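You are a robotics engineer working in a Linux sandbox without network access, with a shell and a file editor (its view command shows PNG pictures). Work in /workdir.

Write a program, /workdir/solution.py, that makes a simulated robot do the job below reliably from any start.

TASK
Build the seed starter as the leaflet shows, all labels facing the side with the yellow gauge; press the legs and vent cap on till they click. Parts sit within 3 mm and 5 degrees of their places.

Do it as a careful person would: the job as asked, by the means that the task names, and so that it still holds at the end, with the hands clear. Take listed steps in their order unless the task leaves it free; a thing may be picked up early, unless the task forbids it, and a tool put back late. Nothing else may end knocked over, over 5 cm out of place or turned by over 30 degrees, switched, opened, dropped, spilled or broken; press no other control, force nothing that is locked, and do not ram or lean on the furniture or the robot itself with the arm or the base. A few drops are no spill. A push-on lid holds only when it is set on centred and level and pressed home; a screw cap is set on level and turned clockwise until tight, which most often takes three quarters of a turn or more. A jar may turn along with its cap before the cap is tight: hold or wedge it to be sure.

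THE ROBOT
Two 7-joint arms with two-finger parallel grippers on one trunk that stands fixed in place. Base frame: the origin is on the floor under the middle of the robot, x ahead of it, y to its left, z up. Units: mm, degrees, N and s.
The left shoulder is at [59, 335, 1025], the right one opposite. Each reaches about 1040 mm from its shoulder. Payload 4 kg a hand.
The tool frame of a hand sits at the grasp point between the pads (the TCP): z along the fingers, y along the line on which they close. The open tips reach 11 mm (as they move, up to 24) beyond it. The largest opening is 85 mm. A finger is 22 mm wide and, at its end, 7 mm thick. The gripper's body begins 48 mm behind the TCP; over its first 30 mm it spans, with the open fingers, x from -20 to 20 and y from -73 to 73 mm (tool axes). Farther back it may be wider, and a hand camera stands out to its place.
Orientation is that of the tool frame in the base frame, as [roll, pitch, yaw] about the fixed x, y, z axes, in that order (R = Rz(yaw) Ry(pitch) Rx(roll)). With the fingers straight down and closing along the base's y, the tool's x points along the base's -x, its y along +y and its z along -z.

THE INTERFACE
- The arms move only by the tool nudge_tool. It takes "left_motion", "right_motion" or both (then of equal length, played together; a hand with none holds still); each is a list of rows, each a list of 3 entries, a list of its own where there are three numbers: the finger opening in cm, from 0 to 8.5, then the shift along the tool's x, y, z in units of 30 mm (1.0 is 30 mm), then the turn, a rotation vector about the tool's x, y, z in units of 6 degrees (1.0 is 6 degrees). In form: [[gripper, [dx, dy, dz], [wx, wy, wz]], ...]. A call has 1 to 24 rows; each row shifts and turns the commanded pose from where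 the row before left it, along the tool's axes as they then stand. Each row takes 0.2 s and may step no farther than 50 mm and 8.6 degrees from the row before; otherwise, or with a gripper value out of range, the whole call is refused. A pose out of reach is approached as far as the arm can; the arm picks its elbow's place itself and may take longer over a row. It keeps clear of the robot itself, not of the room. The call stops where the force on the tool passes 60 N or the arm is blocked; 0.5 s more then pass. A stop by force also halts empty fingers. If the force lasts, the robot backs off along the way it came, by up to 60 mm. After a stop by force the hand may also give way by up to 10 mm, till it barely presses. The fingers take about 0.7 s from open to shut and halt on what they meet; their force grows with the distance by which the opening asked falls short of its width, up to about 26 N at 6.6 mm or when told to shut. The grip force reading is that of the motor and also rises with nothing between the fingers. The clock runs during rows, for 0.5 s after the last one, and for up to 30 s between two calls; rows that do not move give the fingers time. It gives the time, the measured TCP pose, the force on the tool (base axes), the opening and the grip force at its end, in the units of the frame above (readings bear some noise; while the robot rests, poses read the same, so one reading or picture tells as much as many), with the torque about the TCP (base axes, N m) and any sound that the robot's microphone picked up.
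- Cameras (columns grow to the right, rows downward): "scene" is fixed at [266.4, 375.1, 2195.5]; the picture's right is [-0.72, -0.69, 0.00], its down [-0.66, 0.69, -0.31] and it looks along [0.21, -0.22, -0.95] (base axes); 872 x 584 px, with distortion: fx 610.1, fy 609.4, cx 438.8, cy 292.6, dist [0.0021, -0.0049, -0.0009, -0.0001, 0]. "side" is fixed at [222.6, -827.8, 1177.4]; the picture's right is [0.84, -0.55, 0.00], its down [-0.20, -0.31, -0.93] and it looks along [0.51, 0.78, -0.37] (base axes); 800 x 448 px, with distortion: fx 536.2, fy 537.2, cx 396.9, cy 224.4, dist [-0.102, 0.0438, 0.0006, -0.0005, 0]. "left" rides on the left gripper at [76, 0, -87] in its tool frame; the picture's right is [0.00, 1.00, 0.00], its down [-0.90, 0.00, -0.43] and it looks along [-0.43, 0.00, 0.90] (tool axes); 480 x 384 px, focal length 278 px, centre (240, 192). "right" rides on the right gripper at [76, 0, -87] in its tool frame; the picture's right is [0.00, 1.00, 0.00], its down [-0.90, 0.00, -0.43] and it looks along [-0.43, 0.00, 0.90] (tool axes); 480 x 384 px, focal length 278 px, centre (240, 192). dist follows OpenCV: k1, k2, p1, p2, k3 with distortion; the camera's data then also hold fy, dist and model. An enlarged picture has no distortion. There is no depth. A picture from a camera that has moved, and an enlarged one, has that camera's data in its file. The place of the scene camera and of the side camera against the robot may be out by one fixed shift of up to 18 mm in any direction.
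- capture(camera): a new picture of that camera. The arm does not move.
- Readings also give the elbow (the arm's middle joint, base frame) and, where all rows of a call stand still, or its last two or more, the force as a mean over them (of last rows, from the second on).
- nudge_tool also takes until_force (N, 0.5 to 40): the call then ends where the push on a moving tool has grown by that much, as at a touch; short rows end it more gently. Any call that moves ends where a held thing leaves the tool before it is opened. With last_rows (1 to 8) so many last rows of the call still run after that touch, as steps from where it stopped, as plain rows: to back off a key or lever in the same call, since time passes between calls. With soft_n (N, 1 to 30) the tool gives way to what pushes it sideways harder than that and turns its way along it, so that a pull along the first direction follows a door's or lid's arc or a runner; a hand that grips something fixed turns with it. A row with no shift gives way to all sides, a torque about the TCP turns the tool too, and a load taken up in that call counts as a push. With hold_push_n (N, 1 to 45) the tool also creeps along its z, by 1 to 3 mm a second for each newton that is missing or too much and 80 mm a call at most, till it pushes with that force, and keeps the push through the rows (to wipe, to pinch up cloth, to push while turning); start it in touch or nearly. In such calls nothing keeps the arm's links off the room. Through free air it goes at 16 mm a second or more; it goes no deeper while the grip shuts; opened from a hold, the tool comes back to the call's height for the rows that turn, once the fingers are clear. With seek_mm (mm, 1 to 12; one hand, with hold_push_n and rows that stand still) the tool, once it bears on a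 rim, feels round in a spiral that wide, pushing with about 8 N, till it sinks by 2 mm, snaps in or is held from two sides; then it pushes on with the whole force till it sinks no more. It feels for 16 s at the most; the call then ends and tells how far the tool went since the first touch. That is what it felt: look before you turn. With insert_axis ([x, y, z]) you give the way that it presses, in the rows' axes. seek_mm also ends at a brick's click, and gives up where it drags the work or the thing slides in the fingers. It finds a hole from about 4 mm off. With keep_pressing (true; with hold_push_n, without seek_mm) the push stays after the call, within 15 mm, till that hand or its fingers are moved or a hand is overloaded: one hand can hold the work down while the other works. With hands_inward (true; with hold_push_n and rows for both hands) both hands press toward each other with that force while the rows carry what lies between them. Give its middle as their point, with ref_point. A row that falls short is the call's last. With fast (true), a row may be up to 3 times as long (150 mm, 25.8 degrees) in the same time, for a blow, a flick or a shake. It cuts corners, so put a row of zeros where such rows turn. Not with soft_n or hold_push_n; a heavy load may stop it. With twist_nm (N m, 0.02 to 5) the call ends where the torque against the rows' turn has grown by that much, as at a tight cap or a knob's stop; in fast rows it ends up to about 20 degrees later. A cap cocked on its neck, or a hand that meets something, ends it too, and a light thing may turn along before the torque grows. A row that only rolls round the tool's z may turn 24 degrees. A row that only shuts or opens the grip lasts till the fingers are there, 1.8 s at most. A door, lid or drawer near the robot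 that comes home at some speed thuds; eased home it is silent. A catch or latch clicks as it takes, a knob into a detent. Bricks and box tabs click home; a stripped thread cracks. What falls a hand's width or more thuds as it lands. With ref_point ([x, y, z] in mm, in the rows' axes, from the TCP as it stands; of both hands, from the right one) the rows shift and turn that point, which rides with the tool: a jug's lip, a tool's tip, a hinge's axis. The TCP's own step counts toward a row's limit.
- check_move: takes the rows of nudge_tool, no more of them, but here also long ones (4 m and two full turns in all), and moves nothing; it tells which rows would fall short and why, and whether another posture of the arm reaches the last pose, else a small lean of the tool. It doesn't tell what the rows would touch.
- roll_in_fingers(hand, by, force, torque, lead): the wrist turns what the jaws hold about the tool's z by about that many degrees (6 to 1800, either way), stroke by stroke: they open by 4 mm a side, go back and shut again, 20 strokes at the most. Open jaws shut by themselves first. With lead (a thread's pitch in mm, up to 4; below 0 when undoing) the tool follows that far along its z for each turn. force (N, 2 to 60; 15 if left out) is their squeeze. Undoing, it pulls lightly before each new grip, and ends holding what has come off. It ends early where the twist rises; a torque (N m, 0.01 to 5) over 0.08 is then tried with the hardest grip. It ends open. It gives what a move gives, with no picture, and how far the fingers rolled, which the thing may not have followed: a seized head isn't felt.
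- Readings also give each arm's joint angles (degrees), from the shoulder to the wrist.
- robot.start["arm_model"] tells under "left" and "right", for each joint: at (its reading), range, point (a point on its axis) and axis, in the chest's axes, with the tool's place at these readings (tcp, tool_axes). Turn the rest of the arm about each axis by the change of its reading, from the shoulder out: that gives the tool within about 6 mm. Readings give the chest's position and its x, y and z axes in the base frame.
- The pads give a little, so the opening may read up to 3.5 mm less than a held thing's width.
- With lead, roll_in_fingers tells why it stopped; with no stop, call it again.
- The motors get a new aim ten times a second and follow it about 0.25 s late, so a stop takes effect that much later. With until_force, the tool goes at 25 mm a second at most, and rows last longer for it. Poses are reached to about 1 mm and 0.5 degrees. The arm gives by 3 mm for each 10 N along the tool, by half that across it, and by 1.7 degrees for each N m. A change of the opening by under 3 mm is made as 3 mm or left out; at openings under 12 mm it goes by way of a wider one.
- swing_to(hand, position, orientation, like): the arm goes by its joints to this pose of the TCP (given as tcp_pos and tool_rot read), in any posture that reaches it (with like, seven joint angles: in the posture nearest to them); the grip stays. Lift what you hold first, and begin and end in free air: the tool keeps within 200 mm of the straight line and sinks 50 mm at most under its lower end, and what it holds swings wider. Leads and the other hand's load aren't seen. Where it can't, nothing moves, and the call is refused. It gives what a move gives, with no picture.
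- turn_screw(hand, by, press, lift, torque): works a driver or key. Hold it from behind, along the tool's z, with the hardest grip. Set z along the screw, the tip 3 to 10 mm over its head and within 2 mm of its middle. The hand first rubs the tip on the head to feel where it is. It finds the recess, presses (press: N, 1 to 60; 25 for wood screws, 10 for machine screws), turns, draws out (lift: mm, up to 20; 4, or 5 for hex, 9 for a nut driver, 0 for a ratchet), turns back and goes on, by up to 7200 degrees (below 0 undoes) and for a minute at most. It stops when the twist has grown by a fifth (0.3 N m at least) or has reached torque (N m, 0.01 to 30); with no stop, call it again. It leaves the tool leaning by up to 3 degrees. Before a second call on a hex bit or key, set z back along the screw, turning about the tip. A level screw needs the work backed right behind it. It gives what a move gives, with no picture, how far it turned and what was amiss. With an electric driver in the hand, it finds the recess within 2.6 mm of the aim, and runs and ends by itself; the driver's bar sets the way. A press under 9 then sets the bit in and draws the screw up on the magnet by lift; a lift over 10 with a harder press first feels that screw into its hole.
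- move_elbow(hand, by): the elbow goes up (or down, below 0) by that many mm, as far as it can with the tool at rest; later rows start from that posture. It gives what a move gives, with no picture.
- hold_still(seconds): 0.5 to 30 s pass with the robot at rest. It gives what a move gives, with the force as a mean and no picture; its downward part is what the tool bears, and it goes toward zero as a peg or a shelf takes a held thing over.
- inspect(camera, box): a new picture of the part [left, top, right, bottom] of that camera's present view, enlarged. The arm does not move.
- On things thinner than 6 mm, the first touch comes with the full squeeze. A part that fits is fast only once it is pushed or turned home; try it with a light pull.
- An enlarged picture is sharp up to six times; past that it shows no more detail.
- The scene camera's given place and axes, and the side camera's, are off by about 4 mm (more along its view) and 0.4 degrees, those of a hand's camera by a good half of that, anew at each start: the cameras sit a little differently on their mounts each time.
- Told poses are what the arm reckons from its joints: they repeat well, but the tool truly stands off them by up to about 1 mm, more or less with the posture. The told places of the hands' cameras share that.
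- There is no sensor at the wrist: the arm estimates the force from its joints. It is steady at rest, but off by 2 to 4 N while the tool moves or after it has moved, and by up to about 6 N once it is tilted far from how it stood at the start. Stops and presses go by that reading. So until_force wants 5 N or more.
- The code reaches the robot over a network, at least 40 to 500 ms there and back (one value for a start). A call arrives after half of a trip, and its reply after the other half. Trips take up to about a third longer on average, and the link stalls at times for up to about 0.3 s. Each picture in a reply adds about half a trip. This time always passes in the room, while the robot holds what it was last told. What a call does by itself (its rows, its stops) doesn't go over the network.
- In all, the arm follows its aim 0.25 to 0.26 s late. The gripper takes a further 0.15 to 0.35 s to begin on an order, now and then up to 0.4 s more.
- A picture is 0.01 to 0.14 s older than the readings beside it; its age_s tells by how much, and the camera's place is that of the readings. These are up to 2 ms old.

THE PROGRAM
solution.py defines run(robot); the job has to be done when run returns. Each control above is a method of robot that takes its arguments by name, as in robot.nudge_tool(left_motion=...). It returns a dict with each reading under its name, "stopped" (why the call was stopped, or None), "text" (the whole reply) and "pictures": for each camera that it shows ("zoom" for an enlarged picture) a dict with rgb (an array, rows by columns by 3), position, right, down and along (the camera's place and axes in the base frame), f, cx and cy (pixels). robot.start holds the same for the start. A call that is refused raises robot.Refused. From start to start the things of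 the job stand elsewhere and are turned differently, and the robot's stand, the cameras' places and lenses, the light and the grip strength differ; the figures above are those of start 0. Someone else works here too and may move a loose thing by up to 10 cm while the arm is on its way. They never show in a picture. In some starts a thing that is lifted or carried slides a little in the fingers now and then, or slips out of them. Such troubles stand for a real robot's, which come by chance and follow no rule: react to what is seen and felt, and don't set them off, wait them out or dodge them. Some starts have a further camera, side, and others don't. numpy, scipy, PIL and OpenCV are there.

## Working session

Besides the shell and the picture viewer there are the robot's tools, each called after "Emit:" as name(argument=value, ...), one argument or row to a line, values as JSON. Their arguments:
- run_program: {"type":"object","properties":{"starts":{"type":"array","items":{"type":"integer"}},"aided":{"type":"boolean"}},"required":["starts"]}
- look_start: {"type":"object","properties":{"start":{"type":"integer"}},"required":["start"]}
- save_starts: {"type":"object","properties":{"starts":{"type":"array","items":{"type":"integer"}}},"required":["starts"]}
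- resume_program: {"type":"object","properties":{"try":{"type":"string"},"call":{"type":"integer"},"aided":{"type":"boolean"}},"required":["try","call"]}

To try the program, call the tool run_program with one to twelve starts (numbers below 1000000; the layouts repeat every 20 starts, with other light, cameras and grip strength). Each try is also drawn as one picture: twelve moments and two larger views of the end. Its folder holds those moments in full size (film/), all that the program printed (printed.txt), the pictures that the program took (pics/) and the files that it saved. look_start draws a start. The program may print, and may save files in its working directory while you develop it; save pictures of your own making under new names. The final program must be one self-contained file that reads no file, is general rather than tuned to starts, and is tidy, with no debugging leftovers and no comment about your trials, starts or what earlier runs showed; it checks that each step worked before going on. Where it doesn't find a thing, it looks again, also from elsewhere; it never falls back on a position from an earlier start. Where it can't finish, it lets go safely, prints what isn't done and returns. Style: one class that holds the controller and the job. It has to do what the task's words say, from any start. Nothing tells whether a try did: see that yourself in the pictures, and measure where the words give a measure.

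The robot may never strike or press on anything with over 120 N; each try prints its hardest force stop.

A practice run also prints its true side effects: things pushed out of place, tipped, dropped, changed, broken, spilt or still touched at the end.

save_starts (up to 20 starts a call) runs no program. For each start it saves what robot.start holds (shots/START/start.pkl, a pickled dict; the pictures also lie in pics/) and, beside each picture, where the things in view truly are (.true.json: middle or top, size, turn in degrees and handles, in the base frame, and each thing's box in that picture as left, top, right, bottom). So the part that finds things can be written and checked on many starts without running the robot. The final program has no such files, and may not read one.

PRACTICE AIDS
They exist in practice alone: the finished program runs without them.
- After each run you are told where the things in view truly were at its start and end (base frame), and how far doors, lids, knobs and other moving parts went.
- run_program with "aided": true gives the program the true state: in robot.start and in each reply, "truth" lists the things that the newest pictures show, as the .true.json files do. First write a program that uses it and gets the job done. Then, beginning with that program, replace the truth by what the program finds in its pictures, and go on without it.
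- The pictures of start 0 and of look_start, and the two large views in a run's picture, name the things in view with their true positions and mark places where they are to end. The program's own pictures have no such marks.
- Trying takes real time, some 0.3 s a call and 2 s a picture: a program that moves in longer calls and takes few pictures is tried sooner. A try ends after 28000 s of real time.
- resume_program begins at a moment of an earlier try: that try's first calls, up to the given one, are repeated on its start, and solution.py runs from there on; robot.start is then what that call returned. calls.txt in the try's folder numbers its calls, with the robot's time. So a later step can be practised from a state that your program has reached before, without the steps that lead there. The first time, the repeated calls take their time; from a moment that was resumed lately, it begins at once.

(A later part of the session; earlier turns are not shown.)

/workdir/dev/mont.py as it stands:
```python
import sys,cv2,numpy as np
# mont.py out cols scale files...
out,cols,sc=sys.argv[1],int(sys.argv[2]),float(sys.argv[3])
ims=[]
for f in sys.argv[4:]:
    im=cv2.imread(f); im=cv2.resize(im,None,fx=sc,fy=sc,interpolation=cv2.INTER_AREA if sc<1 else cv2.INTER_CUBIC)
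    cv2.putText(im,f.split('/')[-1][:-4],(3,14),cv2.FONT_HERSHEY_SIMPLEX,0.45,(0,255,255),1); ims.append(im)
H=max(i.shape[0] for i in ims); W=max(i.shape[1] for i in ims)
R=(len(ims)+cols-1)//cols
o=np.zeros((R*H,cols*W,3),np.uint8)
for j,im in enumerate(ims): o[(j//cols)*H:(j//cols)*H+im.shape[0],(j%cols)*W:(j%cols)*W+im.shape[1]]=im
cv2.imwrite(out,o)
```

View /tmp/m3.png

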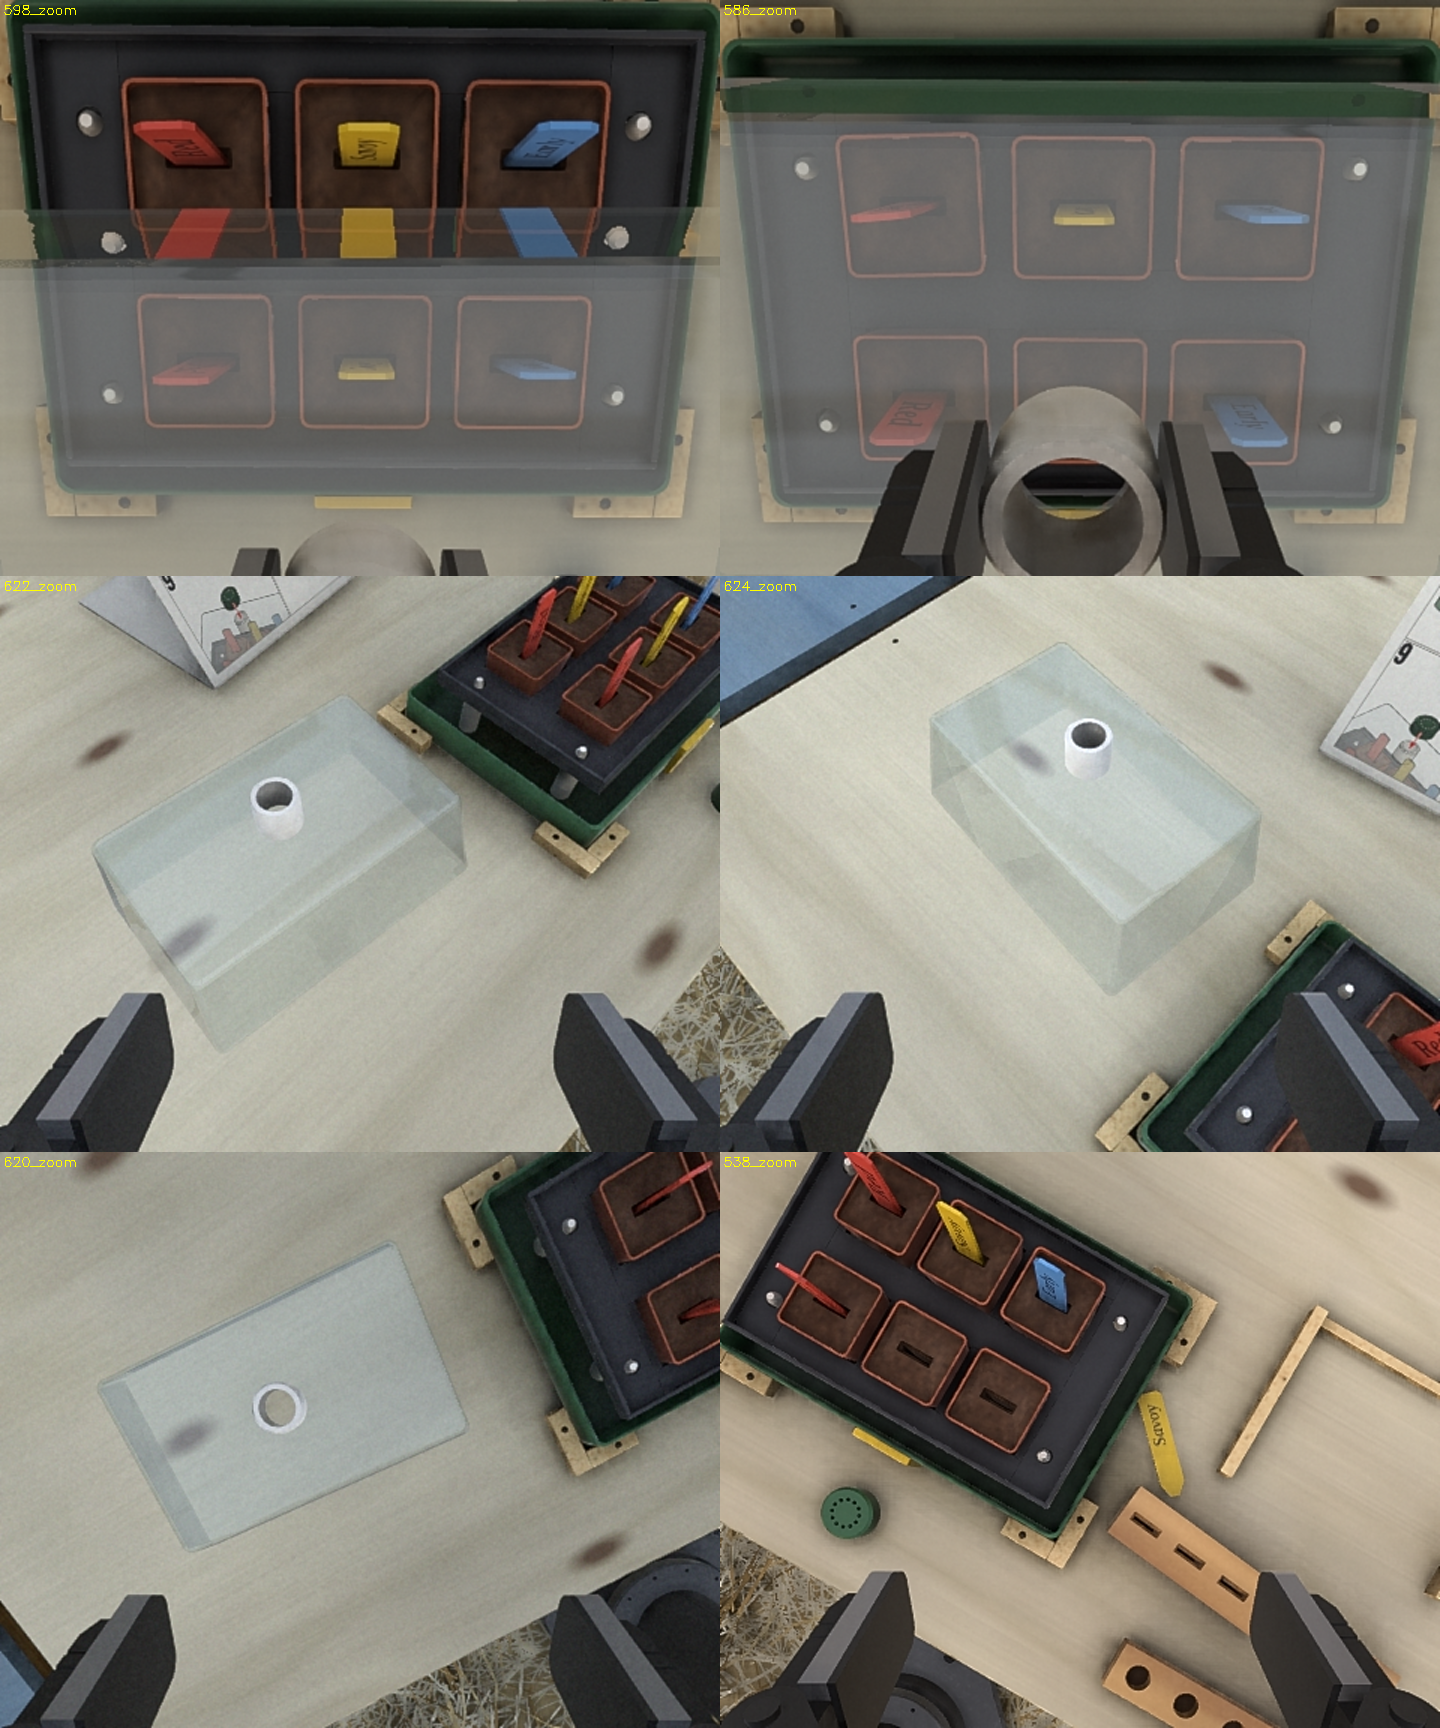

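```bash
cd /workdir && cp /tmp/src_final7/*.py src/ && cmp solution.py dev/solution_final7.py && cmp solution.py runs/059_start159/solution.py && echo "solution.py is the version run in the last batch"; for d in runs/059_start1*; do echo "$d calls=$(wc -l < $d/calls.txt) printed=$(cat $d/printed.txt | tr '\n' ' ')"; done; sed -n 1,40p dev/timeline.py; sed -n 1,5p runs/059_start158/calls.txt
```

```text
solution.py is the version run in the last batch
runs/059_start148 calls=666 printed=
runs/059_start149 calls=585 printed=
runs/059_start150 calls=570 printed=
runs/059_start151 calls=399 printed=Failed in finding a leg that can be taken. Not in place: leg, deck, pot, pot, pot, pot, pot, pot, red label, yellow label, blue label, red label, yellow label, blue label, dome, cap. 
runs/059_start152 calls=650 printed=
runs/059_start153 calls=592 printed=
runs/059_start154 calls=604 printed=
runs/059_start155 calls=544 printed=
runs/059_start156 calls=615 printed=
runs/059_start157 calls=513 printed=
runs/059_start158 calls=607 printed=
runs/059_start159 calls=547 printed=
import sys,glob
def load(d):
    calls=[l.split() for l in open(d+'/calls.txt')]
    s=''.join({'nudge_tool':'.','swing_to':'S','capture':'C','inspect':'i'}.get(c[3],'?') for c in calls)
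    fs=sorted(glob.glob(d+'/pics/*.png'),key=lambda f:int(f.split('/')[-1].split('_')[0]))
    fs=[f for f in fs if '/000_' not in f]
    idx=[i+1 for i,c in enumerate(s) if c in 'Ci']
    return s,dict(zip(idx,fs)),calls
if __name__=='__main__':
    for d in sys.argv[1:]:
        s,m,_=load(d); print('==',d,len(s))
        for i in range(0,len(s),100): print(i+1,s[i:i+100])
1 1.0 s nudge_tool
2 8.2 s swing_to
3 9.4 s nudge_tool
4 19.1 s swing_to
5 19.2 s capture
```

```bash
cd /workdir && python dev/mont.py /tmp/m4.png 4 0.6 runs/059_start158/pics/{608_left,609_zoom,619_zoom,622_zoom,631_zoom,633_zoom,636_zoom,638_zoom,647_zoom,648_left,659_zoom}.png
```

```text
(no output)
```

View /tmp/m4.png

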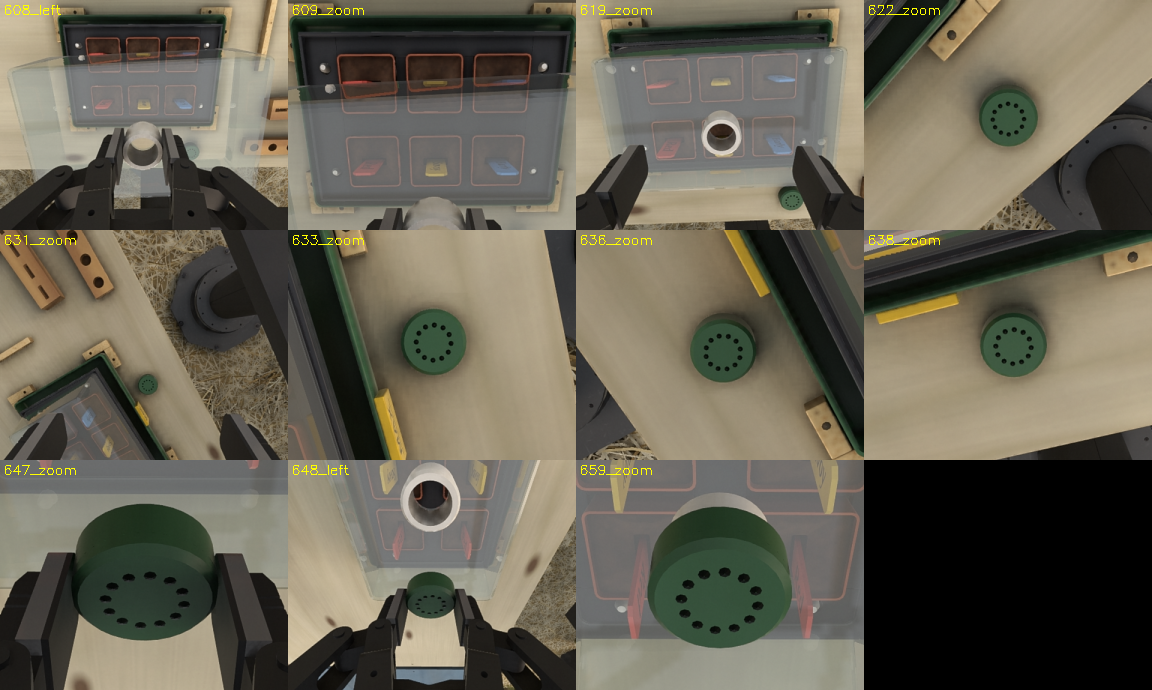

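```bash
cd /workdir && python dev/timeline.py runs/059_start1{48,49,50,52,53,54,55,56,57,58,59}
```

```text
== runs/059_start148 666
1 .S.SC...C.C.C..C.C.S...C.C.C..C.C.SCiCiiii..i..i........i.i..i.i.S..............i.i.i..i.S.........i
101 .......S.....i.i.i..i.........i.......S..ii..........i.S...i.......i.....S..i.........i.......S..ii.
201 ...........i..i.......i.......i........i.......S..ii..........i..i..........i.....S....i.......ii...
301 ......i.S...C.........CC........i.S..i..........ii.......i.i.......ii.......i.i.......ii.......i.i..
401 .....ii.......i.i........ii.......i..i.........ii.......i..i.........ii.....i.i.......ii.....i..i...
501 .......i.i.i....i..S..........ii......i.S..i.......ii......i..i........ii.....i.i........ii.....i.S.
601 C..........i.i.i.i.S.........Ci...........C.i.......ii.........i.S
== runs/059_start149 585
1 .S.SC...C.C.C..C..C.S...C.C.C..C.C.SCiCiiii.i...i.........i.......S.ii...........i.S...i.......i....
101 ...S..ii..........i.i..........i.i..i.i.S........i......S...i........i.........S..ii..........i.S...
201 i.......i......i........i.......S..ii..........i...C.......CC........i.S...i.......ii.......i.S...i.
301 ......iC.........i.S...i........ii.......i..i........ii.......i..i........ii........i..i........ii..
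401 ..ii.......i.S..i.......ii.....i.i.......ii......i.i.......ii.....i.i........ii.......i.i........ii.
501 ....i.i.......ii......i.S...C........Ci........Ci..........i.i.........ii.........i.S
== runs/059_start150 570
1 .S.SC..C..C.C..C.C.S...C.C.C..C.C.SCiCiiii..i.S...i.........i........S..ii..........i.i........i....
101 ...S...ii..........i.i.......i......i........i.......S..ii..........i.S...i.......i......i........i.
201 ......S..ii...........i...C..........CC.......C.S...i........i.i..i..i........ii.......i.i........ii
301 .......i.i..........ii......i..i.........ii.......i..i.......ii.......i...i.........ii.......i.S..i.
401 ......ii.....i.i.......ii.....i..i.......ii.....i..i........ii.....i..i.......ii.....i.i.........ii.
501 ....i.S...C.........Ci.........Ci.........i..i........iC...........i.S
== runs/059_start152 650
1 .S.SC...C.C.C..C.C.S...C.C.C.C.C.SCiCiiii...i.S..i.........i.......S.ii..............i..i.........i.
101 .......S..ii...........i.S...i........i........S..ii..........i.S...i.........i........S..ii........
201 ...i.S...i........CC.......i.S..i........i.i.i.i........ii......i.i............i.i.i..i.i.i.i.S...i.
301 i..i.SCiiii...i.i.S..i..i.i.i..i.i..i.i..i.i..i.i.i.i.i.i.S...i.i.i..i........i.....S..i........iC..
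401 ....i..i........ii.....i..i.........ii.......i.i..........ii.......i...i.........ii......i.i.......i
501 i.....i..i.......ii.....i.i.......ii.....i.i.......ii.....i..i........ii.....i.S...i.......ii.....i.
601 S..C.........Ci.........i.i.......ii..........i..S
== runs/059_start153 592
1 .S.SC...C.C.C..C.C.S...C.C.C....C.C.SCiCiiii...i.S....i........i........S.ii...........i.i.......i..
101 .....S..ii............i.i...........i.i..i.i.S.........i.....S..i........i........S..ii...........i.
201 S...i.......i......i.......i.......S.ii.............i....C.............i.i.i.i.S...........Ci.....i.
301 S...i.......ii.......i.i.......ii.....i.i.......ii......i..i........iC.......i..i.........ii.......i
401 ..i........ii.........i.i........ii.....i.i.........ii......i..i.......ii.....i..i.........ii......i
501 .S..i.......ii.....i..i........ii......i.S...C........Ci..........i.i........ii..........i.S
== runs/059_start154 604
1 .S.SC...C.C.C.C.C.S...C.C.C..C.C.SCiCiiii..i.S....i.........i........S..ii...........i.i.......i....
101 ....S.ii...........i.S...i.......i......S..i........i........S.....i.i.i..i.......ii..........i.i...
201 .......i......i..........i........S...ii..........i.S...i...........i.i..i.i..........CC........i.S.
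301 .i.......ii......i.S..i........ii.......i.i........ii.......i.i.......ii.......i.S..i..........ii...
401 ....i..i.........ii.......i.S..i........ii.....i.i........ii......i.i........ii.....i.i.......ii....
501 ..i..i.......ii......i.i.......ii.....i.S...C.......Ci.........C..i.S...i.i.S...i........ii.........
601 .i.S
== runs/059_start155 544
1 .S.SC...C.C.C...C.C.S..C.C..C..C.C.SCiCiiii..i..S...i.........i........S.ii...........i..i........i.
101 ......S..ii...........i.S.....i........i.....S..i.......i........S..ii...........i..i.......i.....S.
201 ...i.......i.........S.ii............i.C.......Ci........i.S...i.......ii.......i.i.......iC.......i
301 .i.......ii.....i...i........ii.......i..i.........iC.......i.i.........ii........i.i..........ii...
401 ..i.i.......ii.....i.i.......ii......i.i.......ii.....i.S..i........ii......i.i.......ii.....i.S..C.
501 .......Ci..........i..i.......ii.........i.S
== runs/059_start156 615
1 .S.SC....C.C.C..C.C.S...C.C.C..C.C.SCiCiiii..i.S..i.........i........S.ii...........i.i.........i...
101 ....S..ii...........i.S...i.........i........S.ii...........i.S...i.......i.....S..i.......i........
201 S.ii............i...i.i.i.i........CC.......i..S...i.......ii.......i.i........ii......i..i........i
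301 .....S....i........ii.....i.S....i.......ii.......i.i........ii.......i.i........ii........i.i......
401 ..ii.......i.i.......ii......i..i........ii.....i.i........ii.....i.S...i...........i.i.i.i.........
501 .i.......S...ii.....i.S...i........ii.....i.S..C.............i.i.i.i.S.........Ci.........C.i.......
601 .ii.........i.S
== runs/059_start157 513
1 .S.SC...C.C.C..C.C.S...C.C.C..C.C.SCiCiiiiii..i..i..........i.........S..ii..........i.S....i.......
101 i........S..ii...........i...i.........i........S..ii.........i..i.........i.......S..ii.........i.S
201 ..C.........CC........i.S...i........iC.......i.i.......ii......i.S...i.......ii.......i..i.......iC
301 .......i.S.i........ii.......i...i.........ii.......i.S..i.......ii.....i.i........ii......i.i......
401 .ii......i.i.......ii......i.i.......ii.....i.i.......ii.....i.S..C.........Ci..........i..i.......i
501 i.........i.S
== runs/059_start158 607
1 .S.SC..C.C.C..C.C.S..C..C.C..C.C.SCiCiiiiii.i..S...i........i.........S..ii..........i.i.......i....
101 ..i........i.......S..ii..........i.i.......i.......i........i.......S..ii..........i.S...i.........
201 i.........S..ii...........i...C........CC......i.S...i.......ii.......i.i........ii.......i.i.......
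301 ii.......i..i.......iC.......i..i.........ii.......i..i.........ii.......i.i.............i.i.i.i.S..
401 .........i.......S..ii......i.i.......ii.....i.S...i.......ii......i.i.......ii.....i..i.......ii...
501 ..i..i........ii.....i.S..C......Ci.........Ci.........Ci.........i.i........i.i..i.i........iC.....
601 ....i.S
== runs/059_start159 547
1 .S.SC...C.C.C..C.C.S...C.C.C..C.C.SCiCiiii...i.i.........i.......S..ii..............i..S....i.......
101 .i........S...ii...........i.S...i.........i........S.ii...........i.i........i........i........ii..
201 ........i.S...i.......CC.........i..S...i.......ii.......i.i.......ii.....i.S..i.......ii.....i.S.i.
301 ........ii.......i...i........iC.......i.i.........ii.......i.i.......ii.....i.i........i.i..i.i.S..
401 ......ii......i.S....i.......ii.....i.i.......ii.....i.S...i.......ii......i.i........ii.....i.S..i.
501 ......Ci............i..i.........ii.........i.S
```

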